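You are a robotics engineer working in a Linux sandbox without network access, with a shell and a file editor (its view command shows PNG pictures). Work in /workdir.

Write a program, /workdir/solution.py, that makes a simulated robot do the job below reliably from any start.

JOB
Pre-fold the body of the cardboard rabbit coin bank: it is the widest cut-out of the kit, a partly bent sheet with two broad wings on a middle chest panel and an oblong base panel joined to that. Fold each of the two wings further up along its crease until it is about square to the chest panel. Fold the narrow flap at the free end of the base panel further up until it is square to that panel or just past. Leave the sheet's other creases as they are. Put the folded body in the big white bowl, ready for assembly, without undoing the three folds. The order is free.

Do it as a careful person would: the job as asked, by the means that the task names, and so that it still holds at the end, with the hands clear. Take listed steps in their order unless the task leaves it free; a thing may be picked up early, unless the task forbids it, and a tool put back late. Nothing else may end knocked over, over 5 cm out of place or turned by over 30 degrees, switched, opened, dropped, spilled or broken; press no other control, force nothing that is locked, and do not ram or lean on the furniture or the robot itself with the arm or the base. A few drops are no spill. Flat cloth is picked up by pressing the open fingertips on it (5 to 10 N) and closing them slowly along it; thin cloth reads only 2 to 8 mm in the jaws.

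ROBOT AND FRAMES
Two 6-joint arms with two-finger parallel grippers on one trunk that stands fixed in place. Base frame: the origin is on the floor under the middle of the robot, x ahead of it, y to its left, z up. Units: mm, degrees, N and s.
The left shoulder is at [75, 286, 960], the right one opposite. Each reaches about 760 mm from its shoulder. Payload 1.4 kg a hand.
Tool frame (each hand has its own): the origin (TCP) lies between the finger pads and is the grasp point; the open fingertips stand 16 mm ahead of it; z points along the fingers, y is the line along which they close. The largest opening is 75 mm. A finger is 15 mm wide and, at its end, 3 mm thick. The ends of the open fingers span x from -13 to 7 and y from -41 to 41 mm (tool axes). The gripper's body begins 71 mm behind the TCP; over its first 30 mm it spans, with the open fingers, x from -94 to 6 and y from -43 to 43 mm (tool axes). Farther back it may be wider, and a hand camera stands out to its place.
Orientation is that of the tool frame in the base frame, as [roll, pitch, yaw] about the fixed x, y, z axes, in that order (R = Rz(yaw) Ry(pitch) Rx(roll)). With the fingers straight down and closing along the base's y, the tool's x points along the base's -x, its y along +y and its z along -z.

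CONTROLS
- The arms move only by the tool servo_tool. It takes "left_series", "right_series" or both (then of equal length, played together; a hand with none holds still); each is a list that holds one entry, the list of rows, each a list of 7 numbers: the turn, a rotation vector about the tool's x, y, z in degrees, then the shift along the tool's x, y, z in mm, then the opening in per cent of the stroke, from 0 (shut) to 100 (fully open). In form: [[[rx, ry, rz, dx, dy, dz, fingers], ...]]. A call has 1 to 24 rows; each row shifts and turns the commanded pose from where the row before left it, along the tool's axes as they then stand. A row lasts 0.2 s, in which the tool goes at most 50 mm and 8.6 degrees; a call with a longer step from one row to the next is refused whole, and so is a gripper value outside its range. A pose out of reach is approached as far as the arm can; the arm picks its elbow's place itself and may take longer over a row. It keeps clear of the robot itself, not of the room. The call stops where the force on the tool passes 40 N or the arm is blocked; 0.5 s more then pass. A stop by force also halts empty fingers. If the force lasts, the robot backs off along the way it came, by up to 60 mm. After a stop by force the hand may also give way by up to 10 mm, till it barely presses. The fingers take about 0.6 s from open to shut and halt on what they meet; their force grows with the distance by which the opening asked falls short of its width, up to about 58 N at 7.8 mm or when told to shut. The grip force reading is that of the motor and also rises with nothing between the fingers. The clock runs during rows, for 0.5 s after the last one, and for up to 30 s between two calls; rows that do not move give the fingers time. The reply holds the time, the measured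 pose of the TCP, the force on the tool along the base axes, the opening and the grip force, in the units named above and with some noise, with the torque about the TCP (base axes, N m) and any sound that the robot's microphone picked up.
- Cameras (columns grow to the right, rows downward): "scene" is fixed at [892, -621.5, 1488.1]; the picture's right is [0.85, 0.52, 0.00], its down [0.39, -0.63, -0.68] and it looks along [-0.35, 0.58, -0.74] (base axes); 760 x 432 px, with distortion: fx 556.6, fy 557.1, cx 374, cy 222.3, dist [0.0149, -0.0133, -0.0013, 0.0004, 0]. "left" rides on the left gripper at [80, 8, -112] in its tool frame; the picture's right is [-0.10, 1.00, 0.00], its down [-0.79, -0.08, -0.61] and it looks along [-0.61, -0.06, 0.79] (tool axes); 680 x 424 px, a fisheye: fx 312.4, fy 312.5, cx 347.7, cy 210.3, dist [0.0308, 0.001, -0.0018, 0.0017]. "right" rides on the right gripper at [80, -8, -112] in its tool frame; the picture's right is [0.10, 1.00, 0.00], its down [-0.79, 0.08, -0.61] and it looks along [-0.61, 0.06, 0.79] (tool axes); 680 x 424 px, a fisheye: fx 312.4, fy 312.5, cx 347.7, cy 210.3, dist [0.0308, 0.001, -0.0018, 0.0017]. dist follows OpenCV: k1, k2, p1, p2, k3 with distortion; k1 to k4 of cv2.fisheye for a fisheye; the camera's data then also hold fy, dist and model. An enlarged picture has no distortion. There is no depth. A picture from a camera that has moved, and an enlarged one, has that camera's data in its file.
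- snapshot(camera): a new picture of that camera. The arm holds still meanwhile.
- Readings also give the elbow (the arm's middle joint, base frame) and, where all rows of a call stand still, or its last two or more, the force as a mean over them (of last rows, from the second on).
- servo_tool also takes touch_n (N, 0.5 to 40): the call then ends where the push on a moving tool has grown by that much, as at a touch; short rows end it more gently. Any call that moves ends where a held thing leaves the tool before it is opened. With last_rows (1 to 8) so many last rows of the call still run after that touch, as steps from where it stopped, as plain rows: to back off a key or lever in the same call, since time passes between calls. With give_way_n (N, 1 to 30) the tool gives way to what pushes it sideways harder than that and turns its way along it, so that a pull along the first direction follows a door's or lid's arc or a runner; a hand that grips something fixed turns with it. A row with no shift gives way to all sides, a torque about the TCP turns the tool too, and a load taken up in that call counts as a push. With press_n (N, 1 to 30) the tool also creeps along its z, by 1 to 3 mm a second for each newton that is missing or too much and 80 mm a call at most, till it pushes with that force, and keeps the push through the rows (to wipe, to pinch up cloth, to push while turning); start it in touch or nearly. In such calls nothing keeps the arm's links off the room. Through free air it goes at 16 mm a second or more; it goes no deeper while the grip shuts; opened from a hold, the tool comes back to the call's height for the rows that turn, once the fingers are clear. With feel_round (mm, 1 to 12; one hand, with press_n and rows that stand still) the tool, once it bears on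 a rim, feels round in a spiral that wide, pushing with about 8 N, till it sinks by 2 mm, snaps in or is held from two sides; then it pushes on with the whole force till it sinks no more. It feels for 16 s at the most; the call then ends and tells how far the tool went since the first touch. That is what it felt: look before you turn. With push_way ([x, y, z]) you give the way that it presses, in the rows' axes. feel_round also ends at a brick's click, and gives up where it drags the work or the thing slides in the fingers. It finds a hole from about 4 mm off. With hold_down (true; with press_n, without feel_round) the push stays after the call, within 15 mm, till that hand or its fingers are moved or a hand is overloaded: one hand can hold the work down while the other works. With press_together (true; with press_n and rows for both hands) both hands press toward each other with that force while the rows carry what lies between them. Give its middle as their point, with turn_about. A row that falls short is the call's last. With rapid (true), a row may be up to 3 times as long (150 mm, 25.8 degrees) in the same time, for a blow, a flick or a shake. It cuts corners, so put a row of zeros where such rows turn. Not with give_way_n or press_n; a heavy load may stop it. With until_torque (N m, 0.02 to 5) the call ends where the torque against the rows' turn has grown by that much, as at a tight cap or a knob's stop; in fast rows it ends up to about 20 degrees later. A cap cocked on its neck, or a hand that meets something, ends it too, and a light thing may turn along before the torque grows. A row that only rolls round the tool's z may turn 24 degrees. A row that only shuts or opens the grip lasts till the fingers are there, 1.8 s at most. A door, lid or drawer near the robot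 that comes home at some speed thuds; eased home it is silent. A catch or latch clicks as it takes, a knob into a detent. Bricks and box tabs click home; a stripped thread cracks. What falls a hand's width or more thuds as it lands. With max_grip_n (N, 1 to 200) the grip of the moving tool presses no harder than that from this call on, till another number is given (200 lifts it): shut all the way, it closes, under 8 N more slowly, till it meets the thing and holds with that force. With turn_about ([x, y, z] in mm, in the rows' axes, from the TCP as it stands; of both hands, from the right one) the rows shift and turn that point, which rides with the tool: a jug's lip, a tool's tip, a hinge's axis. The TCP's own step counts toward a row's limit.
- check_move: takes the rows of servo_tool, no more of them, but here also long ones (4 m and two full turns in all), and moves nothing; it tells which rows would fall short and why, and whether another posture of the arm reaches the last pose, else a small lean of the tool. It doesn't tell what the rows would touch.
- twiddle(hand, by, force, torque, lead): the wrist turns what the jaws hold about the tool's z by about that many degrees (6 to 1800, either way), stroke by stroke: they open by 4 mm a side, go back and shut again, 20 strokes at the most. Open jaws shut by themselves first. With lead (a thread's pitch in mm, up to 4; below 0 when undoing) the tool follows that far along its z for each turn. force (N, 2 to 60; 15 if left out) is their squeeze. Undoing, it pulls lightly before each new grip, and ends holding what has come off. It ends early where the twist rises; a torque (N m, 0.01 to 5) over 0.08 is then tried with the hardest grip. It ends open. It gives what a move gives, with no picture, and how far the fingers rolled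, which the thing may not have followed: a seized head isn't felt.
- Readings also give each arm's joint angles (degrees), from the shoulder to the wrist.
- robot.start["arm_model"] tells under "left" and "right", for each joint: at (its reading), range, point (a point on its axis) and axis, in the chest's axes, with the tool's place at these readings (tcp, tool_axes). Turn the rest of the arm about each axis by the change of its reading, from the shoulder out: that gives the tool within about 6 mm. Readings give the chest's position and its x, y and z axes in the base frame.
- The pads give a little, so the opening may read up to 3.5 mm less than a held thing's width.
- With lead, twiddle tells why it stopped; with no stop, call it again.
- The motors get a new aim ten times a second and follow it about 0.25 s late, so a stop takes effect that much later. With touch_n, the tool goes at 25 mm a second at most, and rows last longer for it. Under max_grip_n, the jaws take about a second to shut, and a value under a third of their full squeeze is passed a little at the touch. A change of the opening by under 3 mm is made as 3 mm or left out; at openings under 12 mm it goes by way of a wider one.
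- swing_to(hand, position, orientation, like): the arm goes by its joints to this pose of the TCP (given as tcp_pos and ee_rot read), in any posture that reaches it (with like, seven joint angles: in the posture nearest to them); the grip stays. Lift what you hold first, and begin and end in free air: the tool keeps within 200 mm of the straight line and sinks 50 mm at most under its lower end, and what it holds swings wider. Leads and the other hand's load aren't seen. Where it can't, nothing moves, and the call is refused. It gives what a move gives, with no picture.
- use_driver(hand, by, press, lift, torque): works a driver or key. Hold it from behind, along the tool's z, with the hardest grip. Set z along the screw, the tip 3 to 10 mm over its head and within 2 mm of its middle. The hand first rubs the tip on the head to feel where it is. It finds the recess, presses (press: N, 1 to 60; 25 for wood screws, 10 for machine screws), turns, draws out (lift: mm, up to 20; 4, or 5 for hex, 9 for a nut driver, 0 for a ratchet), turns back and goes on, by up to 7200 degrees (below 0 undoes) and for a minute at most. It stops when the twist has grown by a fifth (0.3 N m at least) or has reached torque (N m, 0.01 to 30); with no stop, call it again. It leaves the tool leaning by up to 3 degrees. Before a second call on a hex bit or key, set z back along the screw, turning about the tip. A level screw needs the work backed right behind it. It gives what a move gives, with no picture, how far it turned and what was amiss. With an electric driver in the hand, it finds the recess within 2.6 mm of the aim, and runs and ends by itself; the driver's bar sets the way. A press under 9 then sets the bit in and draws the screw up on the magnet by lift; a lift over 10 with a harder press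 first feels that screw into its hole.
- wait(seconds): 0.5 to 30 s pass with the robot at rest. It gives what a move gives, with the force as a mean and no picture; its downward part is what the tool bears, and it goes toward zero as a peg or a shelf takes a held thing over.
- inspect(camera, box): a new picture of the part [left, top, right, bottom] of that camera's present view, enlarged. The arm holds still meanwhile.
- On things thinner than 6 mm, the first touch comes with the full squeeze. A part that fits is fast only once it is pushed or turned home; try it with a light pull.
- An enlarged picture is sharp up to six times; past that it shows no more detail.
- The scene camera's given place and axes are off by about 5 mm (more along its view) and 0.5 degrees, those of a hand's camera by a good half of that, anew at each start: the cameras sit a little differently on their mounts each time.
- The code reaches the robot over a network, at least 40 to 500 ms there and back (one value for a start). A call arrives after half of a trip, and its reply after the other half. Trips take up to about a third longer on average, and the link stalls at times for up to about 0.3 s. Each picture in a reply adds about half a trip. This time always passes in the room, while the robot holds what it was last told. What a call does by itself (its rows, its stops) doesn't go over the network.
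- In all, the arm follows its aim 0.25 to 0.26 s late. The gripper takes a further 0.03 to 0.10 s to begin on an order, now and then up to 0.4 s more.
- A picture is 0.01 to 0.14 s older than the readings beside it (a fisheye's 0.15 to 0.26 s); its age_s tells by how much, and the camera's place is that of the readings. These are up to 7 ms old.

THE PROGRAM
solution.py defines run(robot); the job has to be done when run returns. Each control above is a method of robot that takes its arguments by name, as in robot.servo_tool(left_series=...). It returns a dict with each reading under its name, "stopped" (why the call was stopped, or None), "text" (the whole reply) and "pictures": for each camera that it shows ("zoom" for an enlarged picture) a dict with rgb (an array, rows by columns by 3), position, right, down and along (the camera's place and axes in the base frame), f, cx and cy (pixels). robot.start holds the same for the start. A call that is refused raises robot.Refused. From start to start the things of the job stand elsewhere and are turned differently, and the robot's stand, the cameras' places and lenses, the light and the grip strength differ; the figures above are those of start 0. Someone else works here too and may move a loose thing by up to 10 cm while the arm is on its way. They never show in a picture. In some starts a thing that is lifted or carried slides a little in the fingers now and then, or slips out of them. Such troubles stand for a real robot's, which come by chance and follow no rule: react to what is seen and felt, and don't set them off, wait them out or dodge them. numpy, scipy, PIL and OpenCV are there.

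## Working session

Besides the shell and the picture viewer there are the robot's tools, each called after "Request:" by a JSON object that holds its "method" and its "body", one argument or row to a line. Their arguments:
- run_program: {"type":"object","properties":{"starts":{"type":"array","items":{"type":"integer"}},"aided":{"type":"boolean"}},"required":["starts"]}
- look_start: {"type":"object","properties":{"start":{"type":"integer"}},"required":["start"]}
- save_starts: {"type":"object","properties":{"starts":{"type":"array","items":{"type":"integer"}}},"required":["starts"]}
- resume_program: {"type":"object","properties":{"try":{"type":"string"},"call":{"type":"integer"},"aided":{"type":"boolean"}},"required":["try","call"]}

Start 0 reads:
t: 0.0
left_tcp_pos: [267.6, 66.0, 1013.1]
left_ee_rot: [-179.3, -0.1, 179.8]
left_contact_force: [-0.6, 0.7, 0.3]
left_ft_torque: [0.01, -0.01, -0.03]
left_grip_width: 74.9
left_grasp_force: 0.0
left_joint angles: [42.6, 16.0, 0.0, 78.8, 84.8, 89.4, 42.4]
left_elbow: [127.9, 237.1, 1214.0]
right_tcp_pos: [286.5, -169.3, 1019.4]
right_ee_rot: [179.5, 0.0, -179.9]
right_contact_force: [-0.9, 0.0, 0.0]
right_ft_torque: [-0.02, 0.03, 0.02]
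right_grip_width: 74.9
right_grasp_force: 0.1
right_joint angles: [25.6, 6.6, 0.0, 88.7, 84.5, 89.6, 25.5]
right_elbow: [105.0, -278.1, 1222.0]
chest position: [-0.1, -0.0, 959.9]
chest axes: [[1.0, -0.0002, 0.0], [0.0002, 1.0, 0.0], [0.0, 0.0, 1.0]]
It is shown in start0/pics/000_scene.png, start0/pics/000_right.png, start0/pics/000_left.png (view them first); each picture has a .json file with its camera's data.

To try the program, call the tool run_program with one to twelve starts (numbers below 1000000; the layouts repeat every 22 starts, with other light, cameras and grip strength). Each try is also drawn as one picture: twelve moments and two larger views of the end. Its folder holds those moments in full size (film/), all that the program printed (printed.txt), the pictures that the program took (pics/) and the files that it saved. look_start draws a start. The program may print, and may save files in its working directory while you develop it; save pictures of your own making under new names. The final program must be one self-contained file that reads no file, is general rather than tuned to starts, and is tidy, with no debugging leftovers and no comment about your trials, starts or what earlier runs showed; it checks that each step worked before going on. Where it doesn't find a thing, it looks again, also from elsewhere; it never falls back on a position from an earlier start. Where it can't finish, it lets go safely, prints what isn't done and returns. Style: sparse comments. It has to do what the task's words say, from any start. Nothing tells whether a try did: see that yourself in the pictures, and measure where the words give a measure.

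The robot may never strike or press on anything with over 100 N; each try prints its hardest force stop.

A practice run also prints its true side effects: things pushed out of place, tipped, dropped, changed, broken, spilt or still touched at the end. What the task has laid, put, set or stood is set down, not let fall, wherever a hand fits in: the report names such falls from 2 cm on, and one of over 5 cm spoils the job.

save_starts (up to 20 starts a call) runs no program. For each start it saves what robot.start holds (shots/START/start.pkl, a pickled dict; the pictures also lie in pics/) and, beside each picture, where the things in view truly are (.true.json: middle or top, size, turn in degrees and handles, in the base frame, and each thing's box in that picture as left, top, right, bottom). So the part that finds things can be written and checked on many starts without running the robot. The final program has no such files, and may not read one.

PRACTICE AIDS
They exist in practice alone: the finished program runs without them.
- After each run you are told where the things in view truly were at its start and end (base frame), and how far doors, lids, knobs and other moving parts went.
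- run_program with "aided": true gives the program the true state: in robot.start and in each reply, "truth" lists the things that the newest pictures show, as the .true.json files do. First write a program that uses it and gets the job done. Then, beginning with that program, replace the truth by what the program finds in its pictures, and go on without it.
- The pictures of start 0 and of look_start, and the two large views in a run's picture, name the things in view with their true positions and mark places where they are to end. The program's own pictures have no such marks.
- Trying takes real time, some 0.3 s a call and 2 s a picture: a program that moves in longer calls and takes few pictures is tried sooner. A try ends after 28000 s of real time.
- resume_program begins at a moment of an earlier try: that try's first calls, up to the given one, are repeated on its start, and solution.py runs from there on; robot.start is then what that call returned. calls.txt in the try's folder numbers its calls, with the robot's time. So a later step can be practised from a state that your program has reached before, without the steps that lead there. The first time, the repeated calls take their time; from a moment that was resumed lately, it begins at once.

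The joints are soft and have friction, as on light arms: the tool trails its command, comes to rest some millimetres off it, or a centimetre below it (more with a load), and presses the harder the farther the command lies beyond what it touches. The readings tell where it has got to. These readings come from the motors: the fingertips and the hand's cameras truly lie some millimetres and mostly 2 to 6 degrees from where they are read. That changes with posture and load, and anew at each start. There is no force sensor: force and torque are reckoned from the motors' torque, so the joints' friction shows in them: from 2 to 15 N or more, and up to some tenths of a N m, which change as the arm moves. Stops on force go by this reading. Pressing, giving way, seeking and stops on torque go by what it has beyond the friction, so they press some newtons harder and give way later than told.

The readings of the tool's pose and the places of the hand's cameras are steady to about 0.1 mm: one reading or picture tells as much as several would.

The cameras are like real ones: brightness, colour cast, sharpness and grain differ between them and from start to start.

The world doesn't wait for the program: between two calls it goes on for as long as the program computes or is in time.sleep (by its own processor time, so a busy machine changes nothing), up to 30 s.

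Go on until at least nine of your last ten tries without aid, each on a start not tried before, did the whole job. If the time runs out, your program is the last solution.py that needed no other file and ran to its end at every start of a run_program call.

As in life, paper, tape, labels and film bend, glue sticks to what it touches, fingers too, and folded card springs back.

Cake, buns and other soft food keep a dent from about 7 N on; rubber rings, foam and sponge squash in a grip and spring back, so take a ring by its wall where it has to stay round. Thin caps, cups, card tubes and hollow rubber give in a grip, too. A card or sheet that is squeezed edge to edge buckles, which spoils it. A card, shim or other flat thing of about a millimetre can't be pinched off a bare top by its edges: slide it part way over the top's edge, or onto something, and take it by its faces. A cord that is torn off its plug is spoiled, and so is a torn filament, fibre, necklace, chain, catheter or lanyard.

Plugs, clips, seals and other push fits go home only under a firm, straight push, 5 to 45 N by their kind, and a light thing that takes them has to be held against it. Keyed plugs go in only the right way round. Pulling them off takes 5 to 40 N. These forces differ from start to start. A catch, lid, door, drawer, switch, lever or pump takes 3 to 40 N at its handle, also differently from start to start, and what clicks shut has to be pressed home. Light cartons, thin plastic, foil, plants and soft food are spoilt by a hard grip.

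```bash
cd /workdir; ls -laR . | head -50; cat start0/pics/*.json; nproc; free -g; python3 -c "import cv2, scipy, numpy; print(cv2.__version__, scipy.__version__, numpy.__version__)"; pip list 2>/dev/null
```

```text
.:
total 16
drwxr-xr-x  4 agent agent 4096 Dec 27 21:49 .
drwxr-xr-x 22 root  root  4096 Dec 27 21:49 ..
drwxr-xr-x  2 agent agent 4096 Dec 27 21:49 pics
drwxr-xr-x  3 agent agent 4096 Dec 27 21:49 start0

./pics:
total 8
drwxr-xr-x 2 agent agent 4096 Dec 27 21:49 .
drwxr-xr-x 4 agent agent 4096 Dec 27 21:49 ..

./start0:
total 12
drwxr-xr-x 3 agent agent 4096 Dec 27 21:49 .
drwxr-xr-x 4 agent agent 4096 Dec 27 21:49 ..
drwxr-xr-x 2 agent agent 4096 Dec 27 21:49 pics

./start0/pics:
total 1308
drwxr-xr-x 2 agent agent   4096 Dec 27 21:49 .
drwxr-xr-x 3 agent agent   4096 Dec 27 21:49 ..
-rw-r--r-- 1 agent agent    272 Jan  1  1970 000_left.json
-rw-r--r-- 1 agent agent 387003 Jan  1  1970 000_left.png
-rw-r--r-- 1 agent agent    270 Jan  1  1970 000_right.json
-rw-r--r-- 1 agent agent 418034 Jan  1  1970 000_right.png
-rw-r--r-- 1 agent agent    274 Jan  1  1970 000_scene.json
-rw-r--r-- 1 agent agent 504293 Jan  1  1970 000_scene.png
{"position": [187.9, 75.0, 1125.5], "right": [0.1003, 0.9949, -0.0142], "down": [0.7886, -0.0708, 0.6108], "along": [0.6067, -0.0724, -0.7917], "f": 312.4, "cx": 347.7, "cy": 210.3, "fy": 312.5, "dist": [0.0308, 0.001, -0.0018, 0.0017], "model": "fisheye", "age_s": 0.166}{"position": [207.3, -178.3, 1130.6], "right": [-0.0993, 0.995, 0.0074], "down": [0.7877, 0.074, 0.6117], "along": [0.6081, 0.0666, -0.7911], "f": 312.4, "cx": 347.7, "cy": 210.3, "fy": 312.5, "dist": [0.0308, 0.001, -0.0018, 0.0017], "model": "fisheye", "age_s": 0.194}{"position": [892.0, -621.5, 1488.1], "right": [0.8518, 0.5239, 0.0], "down": [0.3856, -0.6268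, -0.677], "along": [-0.3547, 0.5767, -0.7359], "f": 556.6, "cx": 374.0, "cy": 222.3, "fy": 557.1, "dist": [0.0149, -0.0133, -0.0013, 0.0004, 0], "model": "radial", "age_s": 0.125}2
               total        used        free      shared  buff/cache   available
Mem:               3           0           3           0           0           3
Swap:              0           0           0
4.12.0 1.16.1 2.3.5
```

View /workdir/start0/pics/000_scene.png

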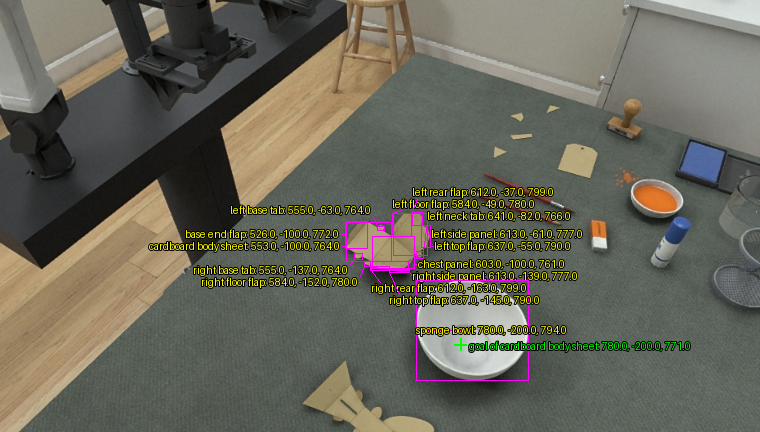

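View /workdir/start0/pics/000_right.png

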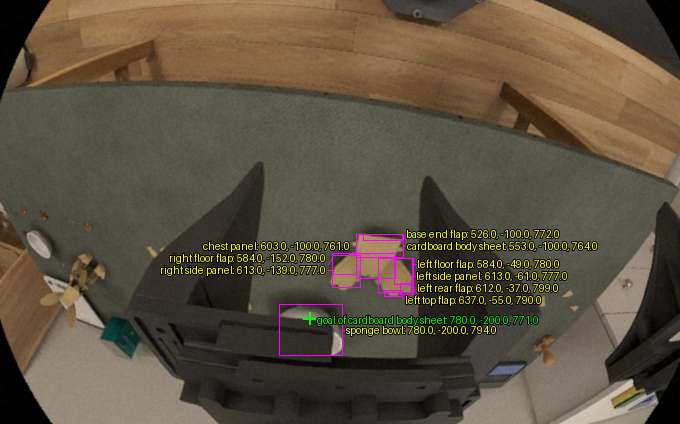

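View /workdir/start0/pics/000_left.png

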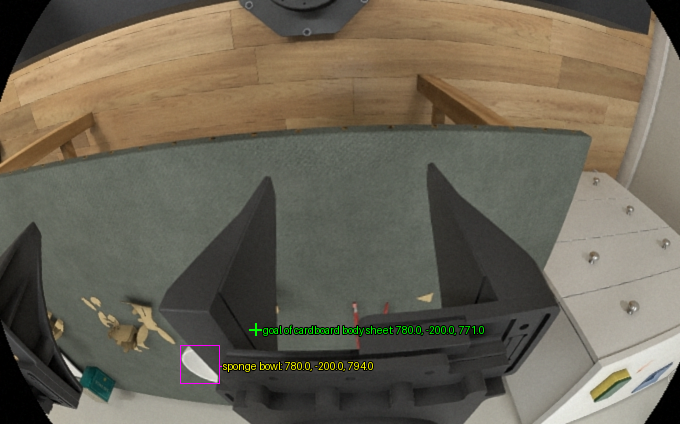

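Request:
{"method": "save_starts", "body": {
  "starts": [0,1,2,3,4,5,6,7,8,9,10,11]
}}

```text
shots/0: start.pkl, pics/000_scene.true.json, pics/000_right.true.json, pics/000_left.true.json
shots/1: start.pkl, pics/000_scene.true.json, pics/000_right.true.json, pics/000_left.true.json
shots/2: start.pkl, pics/000_scene.true.json, pics/000_right.true.json, pics/000_left.true.json
shots/3: start.pkl, pics/000_scene.true.json, pics/000_right.true.json, pics/000_left.true.json
shots/4: start.pkl, pics/000_scene.true.json, pics/000_right.true.json, pics/000_left.true.json
shots/5: start.pkl, pics/000_scene.true.json, pics/000_right.true.json, pics/000_left.true.json
shots/6: start.pkl, pics/000_scene.true.json, pics/000_right.true.json, pics/000_left.true.json
shots/7: start.pkl, pics/000_scene.true.json, pics/000_right.true.json, pics/000_left.true.json
shots/8: start.pkl, pics/000_scene.true.json, pics/000_right.true.json, pics/000_left.true.json
shots/9: start.pkl, pics/000_scene.true.json, pics/000_right.true.json, pics/000_left.true.json
shots/10: start.pkl, pics/000_scene.true.json, pics/000_right.true.json, pics/000_left.true.json
shots/11: start.pkl, pics/000_scene.true.json, pics/000_right.true.json, pics/000_left.true.json
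```

```bash
cd /workdir; ls -R shots/0; cat shots/0/pics/000_scene.true.json; python3 -c "
import pickle
s=pickle.load(open('shots/0/start.pkl','rb'))
for k,v in s.items():
    if k=='pictures':
        for c,p in v.items(): print(c,{a:(b if a!='rgb' else b.shape) for a,b in p.items()})
    else: print(k,repr(v))
"
```

```text
shots/0:
pics
start.pkl

shots/0/pics:
000_left.json
000_left.png
000_left.true.json
000_right.json
000_right.png
000_right.true.json
000_scene.json
000_scene.png
000_scene.true.json
{"time_s": 0.0, "things": [{"name": "base end flap", "centre": [526.0, -100.0, 772.0], "handles": [[524.0, -100.0, 774.0]], "moves": "turns", "axis": [0.0, 1.0, 0.0], "pivot": [529.0, -100.0, 768.0], "now": 45.0, "shut_open": [0.0, 98.0], "box": [345, 221, 367, 248]}, {"name": "left side panel", "centre": [613.0, -61.0, 777.0], "handles": [[597.0, -37.0, 795.0]], "moves": "turns", "axis": [0.95, -0.31, 0.0], "pivot": [606.0, -76.0, 761.0], "now": 44.9, "shut_open": [0.0, 82.0], "box": [393, 213, 427, 255]}, {"name": "right side panel", "centre": [613.0, -139.0, 777.0], "handles": [[597.0, -164.0, 795.0]], "moves": "turns", "axis": [-0.95, -0.31, 0.0], "pivot": [606.0, -124.0, 761.0], "now": 45.0, "shut_open": [0.0, 82.0], "box": [370, 261, 408, 270]}, {"name": "cardboard body sheet", "centre": [553.0, -100.0, 764.0], "size": [68.0, 50.0, 2.0], "yaw": -90.0, "tilt": 8, "foot_top_z": [760.0, 768.0], "box": [346, 222, 391, 261]}, {"name": "sponge bowl", "centre": [780.0, -200.0, 794.0], "size": [150.0, 148.0, 68.0], "yaw": -90.0, "tilt": 0, "foot_top_z": [760.0, 828.0], "box": [416, 280, 528, 380]}, {"name": "right base tab", "centre": [555.0, -137.0, 764.0], "handles": [[555.0, -139.0, 764.0]], "moves": "turns", "axis": [-0.99, -0.02, 0.14], "pivot": [555.0, -133.0, 764.0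], "now": 5.0, "shut_open": [0.0, 109.0], "box": [354, 253, 362, 259]}, {"name": "right floor flap", "centre": [584.0, -152.0, 780.0], "handles": [[584.0, -154.0, 782.0]], "moves": "turns", "axis": [-0.33, 0.63, -0.7], "pivot": [589.0, -149.0, 779.0], "now": 2.0, "shut_open": [0.0, 109.0], "box": [364, 261, 372, 266]}, {"name": "left base tab", "centre": [555.0, -63.0, 764.0], "handles": [[555.0, -61.0, 764.0]], "moves": "turns", "axis": [0.99, -0.03, -0.14], "pivot": [555.0, -67.0, 764.0], "now": -0.0, "shut_open": [0.0, 109.0], "box": [377, 226, 384, 230]}, {"name": "right rear flap", "centre": [612.0, -163.0, 799.0], "handles": [[613.0, -164.0, 801.0]], "moves": "turns", "axis": [-0.9, -0.42, 0.13], "pivot": [610.0, -160.0, 796.0], "now": 2.0, "shut_open": [0.0, 94.0], "box": [371, 266, 389, 270]}, {"name": "left floor flap", "centre": [584.0, -49.0, 780.0], "handles": [[582.0, -51.0, 778.0]], "moves": "turns", "axis": [0.33, 0.63, 0.7], "pivot": [589.0, -51.0, 779.0], "now": 3.0, "shut_open": [0.0, 109.0], "box": [392, 213, 411, 236]}, {"name": "chest panel", "centre": [603.0, -100.0, 761.0], "handles": [[630.0, -100.0, 761.0]], "moves": "turns", "axis": [0.0, -1.0, 0.0], "pivot": [578.0, -100.0, 761.0], "now": 7.9, "shut_open": [0.0, 99.0], "box": [372, 236, 414, 268]}, {"name": "left rear flap", "centre": [612.0, -37.0, 799.0], "handles": [[612.0, -35.0, 801.0]], "moves": "turns", "axis": [0.9, -0.42, -0.13], "pivot": [610.0, -40.0, 796.0], "now": -0.0, "shut_open": [0.0, 94.0], "box": [412, 212, 422, 225]}, {"name": "right top flap", "centre": [637.0, -145.0, 790.0], "handles": [[639.0, -145.0, 790.0]], "moves": "turns", "axis": [-0.62, -0.65, 0.43], "pivot": [635.0, -142.0, 786.0], "now": -0.0, "shut_open": [0.0, 85.0], "box": [389, 269, 409, 272]}, {"name": "left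 top flap", "centre": [637.0, -55.0, 790.0], "handles": [[637.0, -54.0, 791.0]], "moves": "turns", "axis": [0.62, -0.65, -0.43], "pivot": [635.0, -58.0, 786.0], "now": -0.0, "shut_open": [0.0, 85.0], "box": [421, 225, 430, 247]}, {"name": "left neck tab", "centre": [641.0, -82.0, 766.0], "handles": [[642.0, -82.0, 765.0]], "moves": "turns", "axis": [-0.57, -0.5, -0.65], "pivot": [637.0, -79.0, 767.0], "now": -0.0, "shut_open": [0.0, 75.0], "box": [416, 251, 423, 258]}]}stopped None
text 't: 0.0\nleft_tcp_pos: [267.6, 66.0, 1013.1]\nleft_ee_rot: [-179.3, -0.1, 179.8]\nleft_contact_force: [-0.6, 0.7, 0.3]\nleft_ft_torque: [0.01, -0.01, -0.03]\nleft_grip_width: 74.9\nleft_grasp_force: 0.0\nleft_joint angles: [42.6, 16.0, 0.0, 78.8, 84.8, 89.4, 42.4]\nleft_elbow: [127.9, 237.1, 1214.0]\nright_tcp_pos: [286.5, -169.3, 1019.4]\nright_ee_rot: [179.5, 0.0, -179.9]\nright_contact_force: [-0.9, 0.0, 0.0]\nright_ft_torque: [-0.02, 0.03, 0.02]\nright_grip_width: 74.9\nright_grasp_force: 0.1\nright_joint angles: [25.6, 6.6, 0.0, 88.7, 84.5, 89.6, 25.5]\nright_elbow: [105.0, -278.1, 1222.0]\nchest position: [-0.1, -0.0, 959.9]\nchest axes: [[1.0, -0.0002, 0.0], [0.0002, 1.0, 0.0], [0.0, 0.0, 1.0]]'
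t 0.0
left_tcp_pos [267.6, 66.0, 1013.1]
left_ee_rot [-179.3, -0.1, 179.8]
left_contact_force [-0.6, 0.7, 0.3]
left_ft_torque [0.01, -0.01, -0.03]
left_grip_width 74.9
left_grasp_force 0.0
left_joint angles [42.6, 16.0, 0.0, 78.8, 84.8, 89.4, 42.4]
left_elbow [127.9, 237.1, 1214.0]
right_tcp_pos [286.5, -169.3, 1019.4]
right_ee_rot [179.5, 0.0, -179.9]
right_contact_force [-0.9, 0.0, 0.0]
right_ft_torque [-0.02, 0.03, 0.02]
right_grip_width 74.9
right_grasp_force 0.1
right_joint angles [25.6, 6.6, 0.0, 88.7, 84.5, 89.6, 25.5]
right_elbow [105.0, -278.1, 1222.0]
chest position [-0.1, -0.0, 959.9]
chest axes [[1.0, -0.0002, 0.0], [0.0002, 1.0, 0.0], [0.0, 0.0, 1.0]]
scene {'position': array([ 892. , -621.5, 1488.1]), 'right': array([0.8518, 0.5239, 0.    ]), 'down': array([ 0.3856, -0.6268, -0.677 ]), 'along': array([-0.3547,  0.5767, -0.7359]), 'f': 556.6, 'cx': 374.0, 'cy': 222.3, 'fy': 557.1, 'dist': array([ 0.0149, -0.0133, -0.0013,  0.0004,  0.    ]), 'model': 'radial', 'age_s': 0.125, 'rgb': (432, 760, 3)}
right {'position': array([ 207.3, -178.3, 1130.6]), 'right': array([-0.0993,  0.995 ,  0.0074]), 'down': array([0.7877, 0.074 , 0.6117]), 'along': array([ 0.6081,  0.0666, -0.7911]), 'f': 312.4, 'cx': 347.7, 'cy': 210.3, 'fy': 312.5, 'dist': array([ 0.0308,  0.001 , -0.0018,  0.0017]), 'model': 'fisheye', 'age_s': 0.194, 'rgb': (424, 680, 3)}
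left {'position': array([ 187.9,   75. , 1125.5]), 'right': array([ 0.1003,  0.9949, -0.0142]), 'down': array([ 0.7886, -0.0708,  0.6108]), 'along': array([ 0.6067, -0.0724, -0.7917]), 'f': 312.4, 'cx': 347.7, 'cy': 210.3, 'fy': 312.5, 'dist': array([ 0.0308,  0.001 , -0.0018,  0.0017]), 'model': 'fisheye', 'age_s': 0.166, 'rgb': (424, 680, 3)}
arm_model {'left': {'at': [42.64, 15.97, 0.0, 78.76, 84.84, 89.39, 42.43], 'range': [[-148.0, 173.0], [-88.0, 118.0], [0.0, 0.0], [2.0, 175.0], [-88.0, 88.0], [2.0, 178.0], [-118.0, 118.0]], 'point': [[60.0, 300.0, -40.9], [74.7, 286.4, 0.0], [74.7, 286.4, 0.0], [128.1, 237.2, 253.8], [311.4, 68.5, 293.4], [340.9, 41.4, 219.7], [311.7, 67.7, 184.1]], 'axis': [[0.0, 0.0, -1.0], [0.6774, 0.7356, 0.0], [0.0, 0.0, 0.0], [0.6774, 0.7356, 0.0], [0.6774, 0.7356, 0.0], [0.7356, -0.6774, 0.0074], [0.0018, 0.0129, 0.9999]], 'slides': [False, False, False, False, False, False, False], 'tcp': [267.5, 66.2, 53.2], 'tool_axes': [[-1.0, 0.0037, 0.0017], [0.0037, 0.9999, -0.0129], [-0.0018, -0.0129, -0.9999]]}, 'right': {'at': [25.56, 6.58, 0.0, 88.67, 84.54, 89.56, 25.49], 'range': [[-148.0, 173.0], [-88.0, 118.0], [0.0, 0.0], [2.0, 175.0], [-88.0, 88.0], [2.0, 178.0], [-118.0, 118.0]], 'point': [[60.0, -300.0, -40.9], [78.0, -291.3, 0.0], [78.0, -291.3, 0.0], [105.3, -278.3, 262.3], [330.4, -170.6, 299.6], [366.3, -153.5, 225.7], [330.6, -170.2, 190.3]], 'axis': [[0.0, 0.0, 1.0], [-0.4315, 0.9021, 0.0], [0.0, 0.0, 0.0], [-0.4315, 0.9021, 0.0], [-0.4315, 0.9021, 0.0], [-0.9021, -0.4315, -0.0036], [-0.0001, 0.0085, -1.0]], 'slides': [False, False, False, False, False, False, False], 'tcp': [286.6, -169.2, 59.3], 'tool_axes': [[-1.0, -0.0013, 0.0001], [-0.0013, 1.0, 0.0085], [-0.0001, 0.0085, -1.0]]}}
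```

Request:
{"method": "save_starts", "body": {
  "starts": [12,13,14,15,16,17,18,19,20,21]
}}

```text
shots/12: start.pkl, pics/000_scene.true.json, pics/000_right.true.json, pics/000_left.true.json
shots/13: start.pkl, pics/000_scene.true.json, pics/000_right.true.json, pics/000_left.true.json
shots/14: start.pkl, pics/000_scene.true.json, pics/000_right.true.json, pics/000_left.true.json
shots/15: start.pkl, pics/000_scene.true.json, pics/000_right.true.json, pics/000_left.true.json
shots/16: start.pkl, pics/000_scene.true.json, pics/000_right.true.json, pics/000_left.true.json
shots/17: start.pkl, pics/000_scene.true.json, pics/000_right.true.json, pics/000_left.true.json
shots/18: start.pkl, pics/000_scene.true.json, pics/000_right.true.json, pics/000_left.true.json
shots/19: start.pkl, pics/000_scene.true.json, pics/000_right.true.json, pics/000_left.true.json
shots/20: start.pkl, pics/000_scene.true.json, pics/000_right.true.json, pics/000_left.true.json
shots/21: start.pkl, pics/000_scene.true.json, pics/000_right.true.json, pics/000_left.true.json
```

```bash
cd /workdir; cat > tab.py <<'E'
import json,pickle,numpy as np,sys
for i in range(22):
    t={x['name']:x for x in json.load(open(f'shots/{i}/pics/000_scene.true.json'))['things']}
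    s=pickle.load(open(f'shots/{i}/start.pkl','rb'))
    b=t['cardboard body sheet'];w=t['sponge bowl']
    print(i,b['centre'],b['yaw'],b['tilt'],b['size'],'bowl',w['centre'],w['size'],[t[n]['now'] if n in t else None for n in('left side panel','right side panel','base end flap','chest panel')],s['pictures']['scene']['position'],s['left_tcp_pos'],s['right_tcp_pos'],s['chest position'], len(t))
E
python3 tab.py
python3 - <<'E'
from PIL import Image
for k in range(0,22,6):
    im=Image.new('RGB',(1520,432*3))
    for j,i in enumerate(range(k,min(k+6,22))):
        im.paste(Image.open(f'/workdir/shots/{i}/pics/000_scene.png'),((j%2)*760,(j//2)*432))
    im.save(f'/workdir/pics/m{k}.png')
E
```

```text
0 [553.0, -100.0, 764.0] -90.0 8 [68.0, 50.0, 2.0] bowl [780.0, -200.0, 794.0] [150.0, 148.0, 68.0] [44.9, 45.0, 45.0, 7.9] [ 892.  -621.5 1488.1] [267.6, 66.0, 1013.1] [286.5, -169.3, 1019.4] [-0.1, -0.0, 959.9] 15
1 [403.0, -100.0, 764.0] -90.0 8 [68.0, 50.0, 2.0] bowl [630.0, -200.0, 794.0] [150.0, 148.0, 68.0] [44.9, 45.0, 45.0, 7.9] [ 927.8  423.1 1538.4] [306.1, 298.3, 1019.1] [320.6, -229.5, 1019.3] [0.1, -0.1, 960.1] 15
2 [353.0, 0.0, 764.0] -90.0 8 [68.0, 50.0, 2.0] bowl [580.0, -100.0, 794.0] [150.0, 148.0, 68.0] [44.9, 45.0, 45.0, 7.9] [ 530.4 -556.5 1537.4] [250.3, 107.0, 1019.5] [249.0, -111.1, 1018.7] [-0.1, 0.1, 960.0] 16
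3 [503.0, -50.0, 764.0] -90.0 8 [68.0, 50.0, 2.0] bowl [730.0, -150.0, 794.0] [150.0, 148.0, 68.0] [44.9, 45.0, 45.0, 7.9] [ 769.   377.8 1583.4] [254.1, 98.8, 1019.7] [304.0, -138.8, 1019.3] [0.1, 0.0, 959.9] 16
4 [353.0, 0.0, 764.0] -90.0 8 [68.0, 50.0, 2.0] bowl [580.0, -100.0, 794.0] [150.0, 148.0, 68.0] [44.9, 45.0, 45.0, 7.9] [ 870.8 -299.8 1516.5] [301.4, 144.1, 1019.5] [302.5, -148.8, 1022.7] [-0.1, 0.0, 960.1] 16
5 [353.0, -50.0, 764.0] -90.0 8 [68.0, 50.0, 2.0] bowl [580.0, -150.0, 794.0] [150.0, 148.0, 68.0] [44.9, 45.0, 45.0, 7.9] [ 841.4 -104.3 1596.4] [267.5, 58.9, 1019.9] [318.6, -232.5, 1019.6] [-0.1, -0.0, 959.9] 16
6 [403.0, -100.0, 764.0] -90.0 8 [68.0, 50.0, 2.0] bowl [630.0, -200.0, 794.0] [150.0, 148.0, 68.0] [44.9, 45.0, 45.0, 7.9] [ 877.2 -400.7 1578.7] [305.9, 298.1, 1019.0] [305.0, -248.8, 1019.4] [0.1, -0.0, 960.1] 14
7 [403.0, -100.0, 764.0] -90.0 8 [68.0, 50.0, 2.0] bowl [630.0, -200.0, 794.0] [150.0, 148.0, 68.0] [44.9, 45.0, 45.0, 7.9] [ 924.  -219.  1576.6] [264.9, 68.0, 1019.8] [307.6, -246.6, 1019.4] [0.0, -0.1, 960.1] 16
8 [453.0, 0.0, 764.0] -90.0 8 [68.0, 50.0, 2.0] bowl [680.0, -100.0, 794.0] [150.0, 148.0, 68.0] [44.9, 45.0, 45.0, 7.9] [ 284.5  617.3 1360.9] [258.1, 86.2, 1019.8] [303.3, -136.2, 1019.2] [0.0, -0.1, 959.9] 16
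9 [353.0, 0.0, 764.0] -90.0 8 [68.0, 50.0, 2.0] bowl [580.0, -100.0, 794.0] [150.0, 148.0, 68.0] [44.9, 45.0, 45.0, 7.9] [ 814.4 -482.1 1434.3] [296.2, 151.9, 1020.0] [297.8, -148.0, 1018.5] [0.0, -0.2, 959.9] 16
10 [403.0, -50.0, 764.0] -90.0 8 [68.0, 50.0, 2.0] bowl [630.0, -150.0, 794.0] [150.0, 148.0, 68.0] [44.9, 45.0, 45.0, 7.9] [ 814.3 -337.1 1602.5] [261.2, 85.4, 1019.6] [320.2, -229.1, 1019.4] [-0.0, 0.1, 960.0] 16
11 [503.0, -100.0, 764.0] -90.0 8 [68.0, 50.0, 2.0] bowl [730.0, -200.0, 794.0] [150.0, 148.0, 68.0] [44.9, 45.0, 45.0, 7.9] [ 922.9 -608.1 1446.5] [269.9, 44.5, 1018.6] [277.5, -183.5, 1018.6] [0.0, 0.0, 959.8] 15
12 [453.0, -50.0, 764.0] -90.0 8 [68.0, 50.0, 2.0] bowl [680.0, -150.0, 794.0] [150.0, 148.0, 68.0] [44.9, 45.0, 45.0, 7.9] [ 963.  -160.8 1581.4] [257.6, 86.9, 1019.7] [296.2, -151.7, 1019.3] [0.0, 0.1, 960.1] 16
13 [353.0, -50.0, 764.0] -90.0 8 [68.0, 50.0, 2.0] bowl [580.0, -150.0, 794.0] [150.0, 148.0, 68.0] [44.9, 45.0, 45.0, 7.9] [ 861.6 -116.4 1578.5] [267.2, 48.8, 1020.2] [289.7, -170.1, 1022.0] [-0.1, -0.2, 960.0] 16
14 [453.0, -50.0, 764.0] -90.0 8 [68.0, 50.0, 2.0] bowl [680.0, -150.0, 794.0] [150.0, 148.0, 68.0] [44.9, 45.0, 45.0, 7.9] [ 882.9  470.7 1375.7] [261.0, 83.3, 1019.2] [286.0, -173.1, 1019.4] [-0.1, 0.1, 959.8] 16
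15 [503.0, -50.0, 764.0] -90.0 8 [68.0, 50.0, 2.0] bowl [730.0, -150.0, 794.0] [150.0, 148.0, 68.0] [44.9, 45.0, 45.0, 7.9] [ 317.7  499.4 1482. ] [263.0, 75.4, 1019.7] [285.7, -171.2, 1019.6] [0.2, -0.0, 960.0] 16
16 [453.0, 0.0, 764.0] -90.0 8 [68.0, 50.0, 2.0] bowl [680.0, -100.0, 794.0] [150.0, 148.0, 68.0] [44.9, 45.0, 45.0, 7.9] [ 290.   613.2 1362.3] [260.3, 79.6, 1020.0] [297.0, -151.1, 1019.1] [-0.1, -0.2, 959.9] 16
17 [503.0, -100.0, 764.0] -90.0 8 [68.0, 50.0, 2.0] bowl [730.0, -200.0, 794.0] [150.0, 148.0, 68.0] [44.9, 45.0, 45.0, 7.9] [ 857.2 -532.7 1554.6] [305.3, 301.8, 1018.7] [279.0, -184.4, 1019.2] [0.0, -0.1, 960.0] 14
18 [403.0, 0.0, 764.0] -90.0 8 [68.0, 50.0, 2.0] bowl [630.0, -100.0, 794.0] [150.0, 148.0, 68.0] [44.9, 45.0, 45.0, 7.9] [ 697.3  379.5 1565.6] [261.1, 75.9, 1020.3] [295.6, -153.3, 1019.2] [0.0, 0.1, 960.1] 16
19 [403.0, -50.0, 764.0] -90.0 8 [68.0, 50.0, 2.0] bowl [630.0, -150.0, 794.0] [150.0, 148.0, 68.0] [44.9, 45.0, 45.0, 7.9] [ 641.5  349.  1595.2] [263.7, 73.3, 1019.5] [281.8, -180.4, 1019.0] [0.1, -0.2, 960.2] 16
20 [403.0, -100.0, 764.0] -90.0 8 [68.0, 50.0, 2.0] bowl [630.0, -200.0, 794.0] [150.0, 148.0, 68.0] [44.9, 45.0, 45.0, 7.9] [ 619.3  844.6 1558.9] [269.8, 44.8, 1018.6] [302.8, -252.8, 1019.2] [0.1, 0.1, 960.1] 16
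21 [353.0, 0.0, 764.0] -90.0 8 [68.0, 50.0, 2.0] bowl [580.0, -100.0, 794.0] [150.0, 148.0, 68.0] [44.9, 45.0, 45.0, 7.9] [ 808.2  119.7 1600.6] [254.9, 95.4, 1019.5] [297.7, -148.0, 1018.9] [-0.1, -0.0, 959.9] 16
```

View /workdir/pics/m0.png

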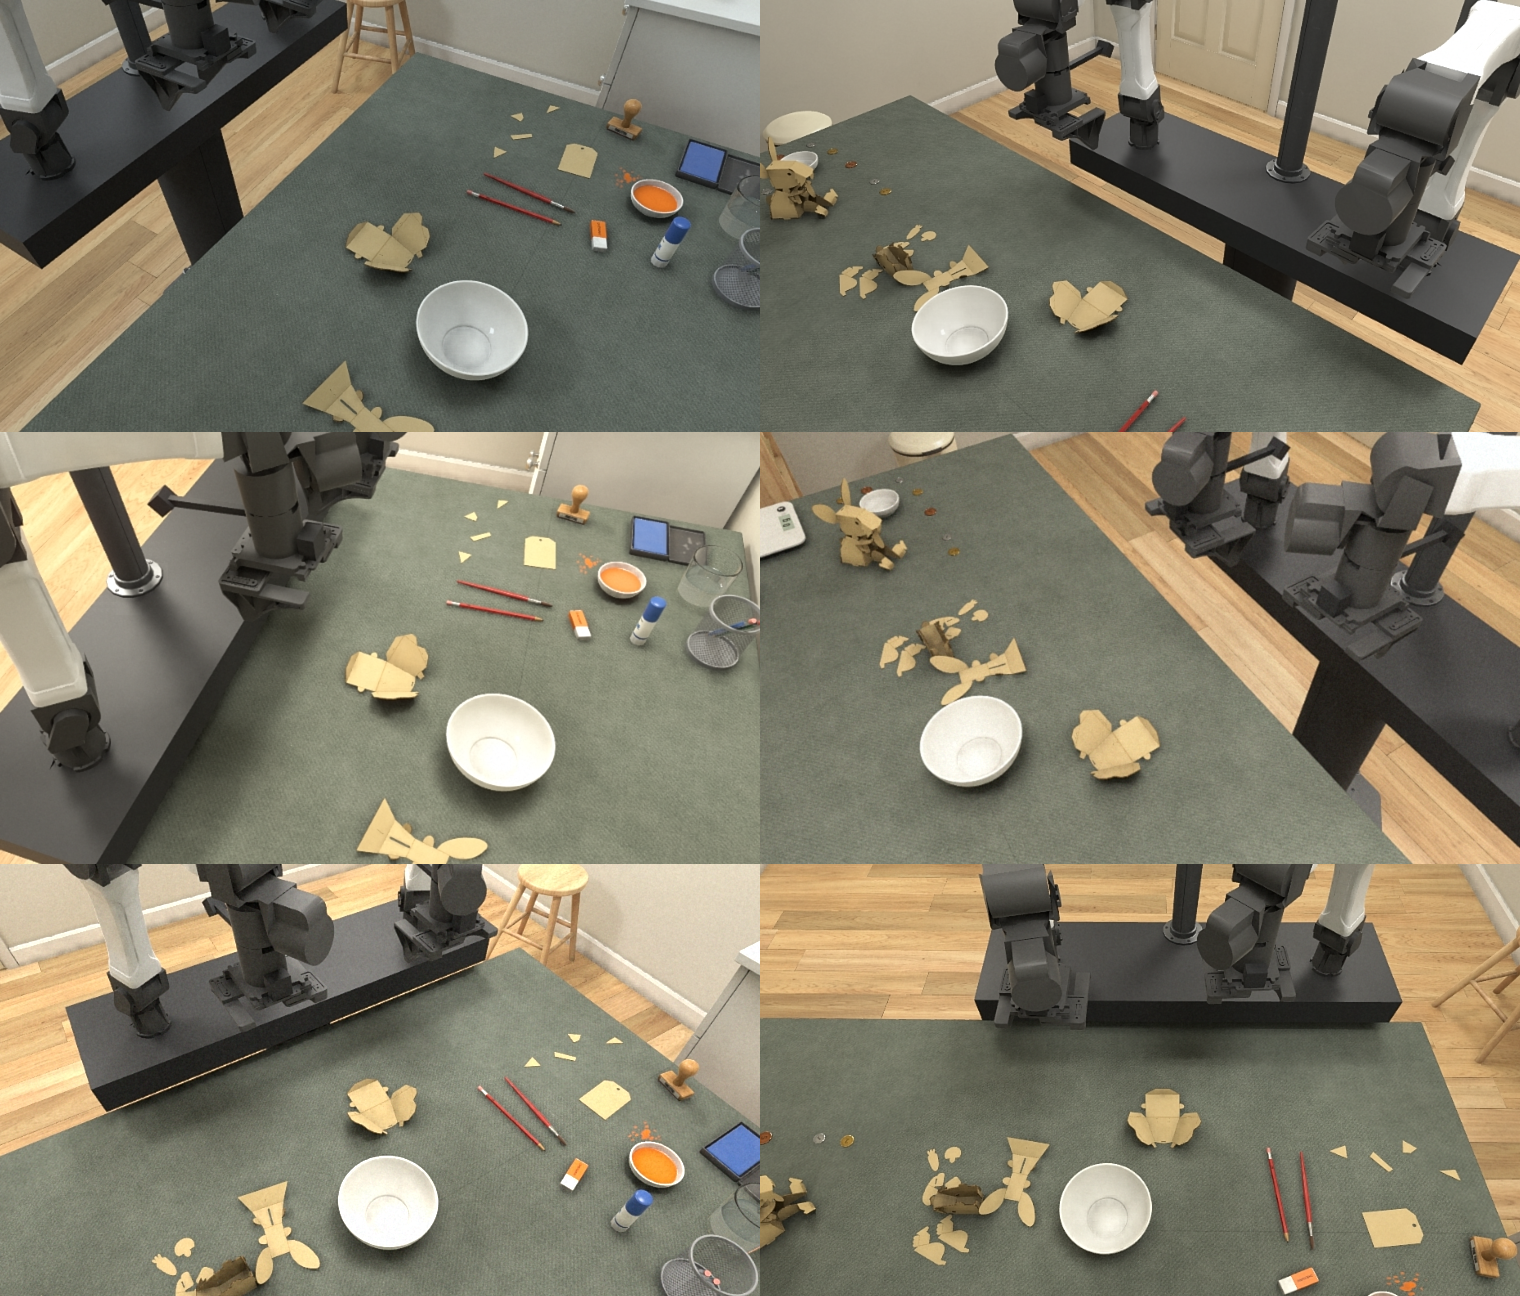

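View /workdir/pics/m6.png

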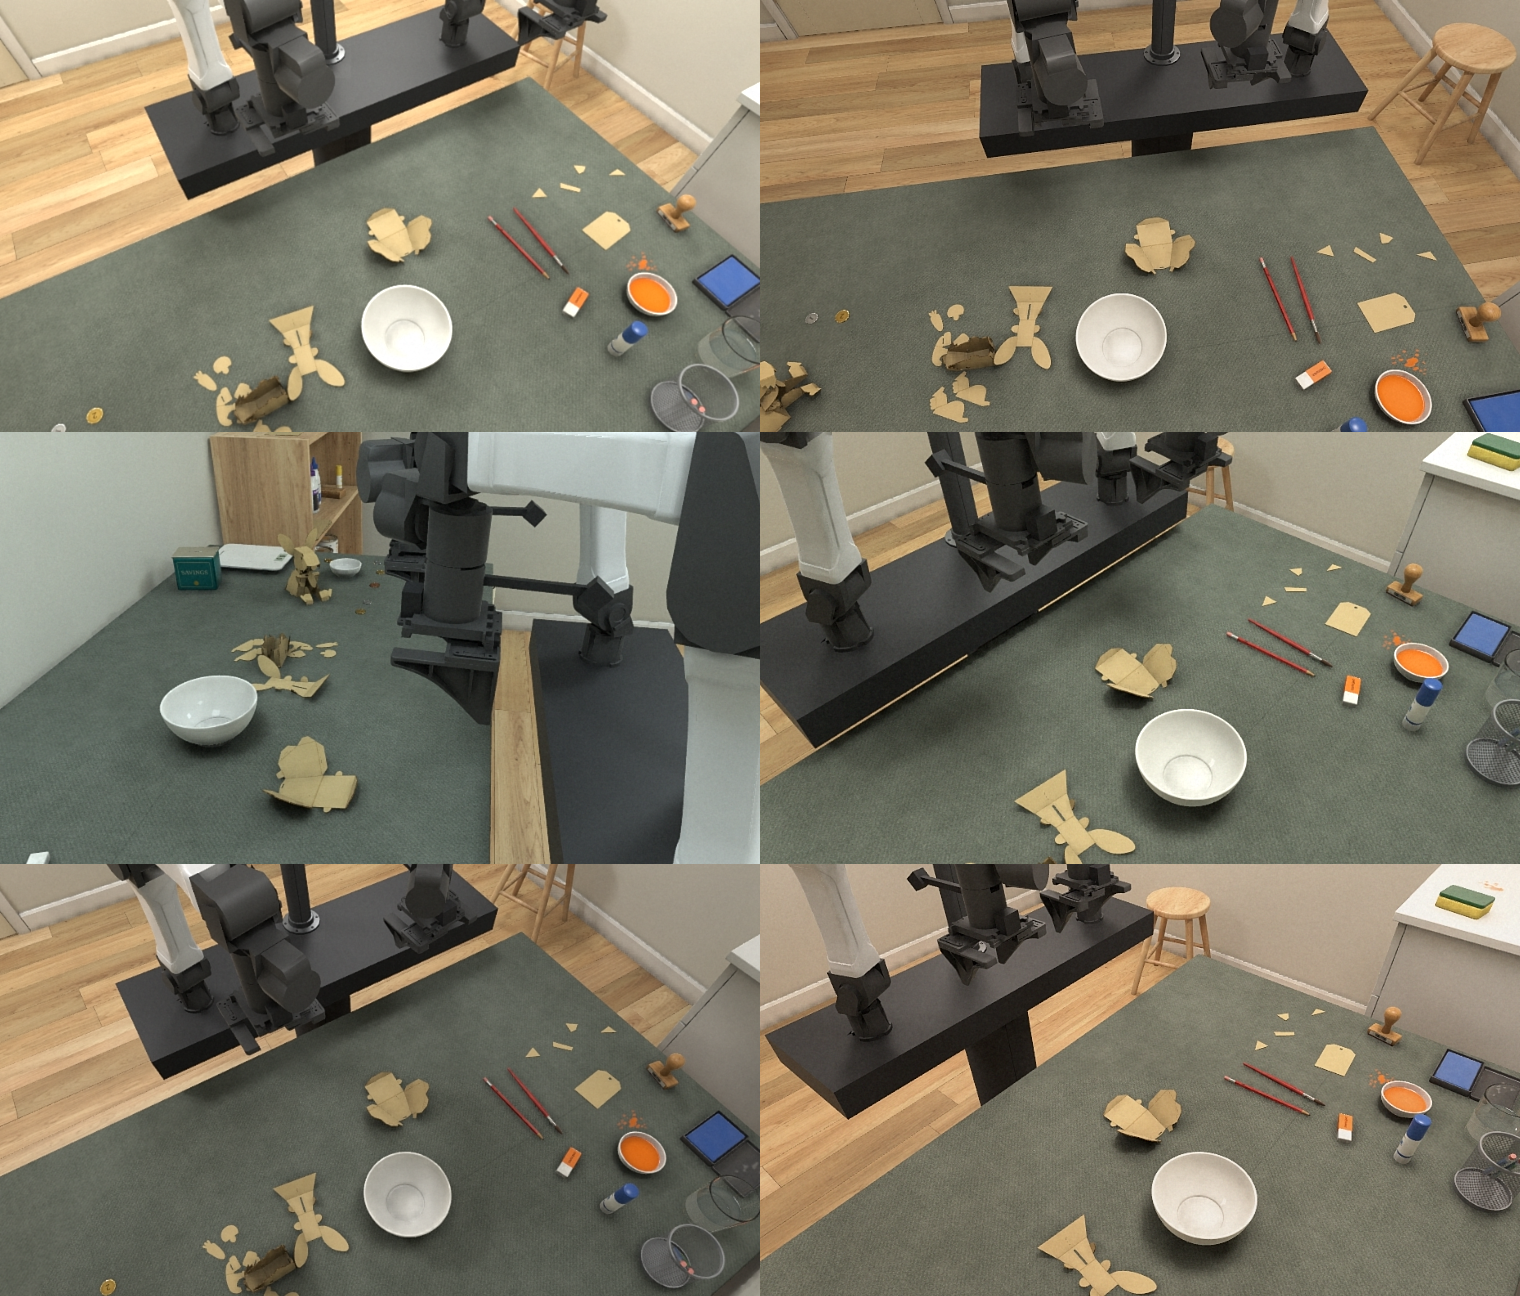

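View /workdir/pics/m12.png

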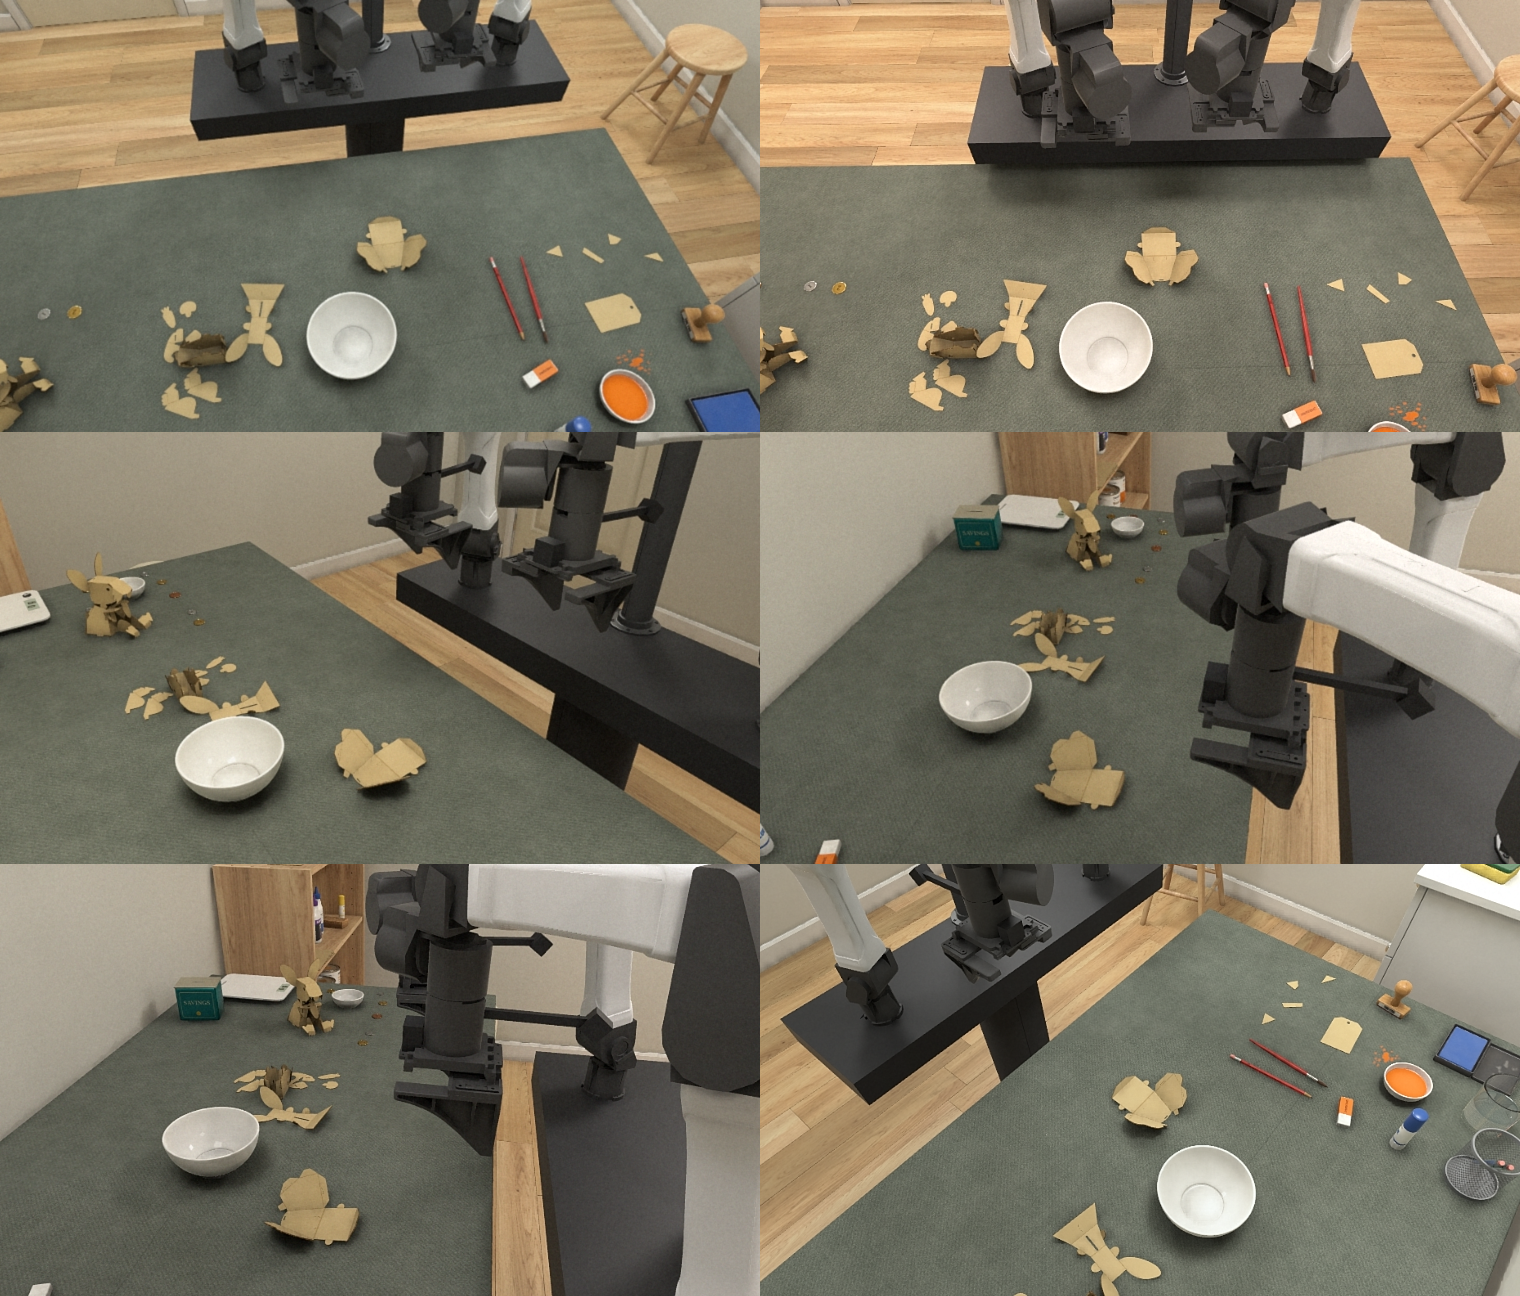

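```bash
cd /workdir; cat > solution.py <<'E'
import numpy as np, pickle
def run(robot):
    tr = robot.start['truth']
    print(type(tr), tr)
    p = robot.start['pictures']['scene']
    b = [t for t in (tr['things'] if isinstance(tr, dict) else tr) if t['name']=='chest panel'][0]
    c = np.array(b['centre'])-p['position']
    u = p['cx']+p['f']*(c@p['right'])/(c@p['along']); v = p['cy']+p['f']*(c@p['down'])/(c@p['along'])
    r = robot.inspect(camera='scene', box=[int(u-63),int(v-45),int(u+63),int(v+35)])
    print(r['text'])
    print({k:(v if k!='rgb' else v.shape) for k,v in r['pictures']['zoom'].items()})
    print([x for x in dir(robot)])
    r = robot.servo_tool(right_series=[[[0,0,0,0,0,0,0]]*5])
    print(r['text'], r.keys(), r['pictures'].keys())
E
```

```text
(no output)
```

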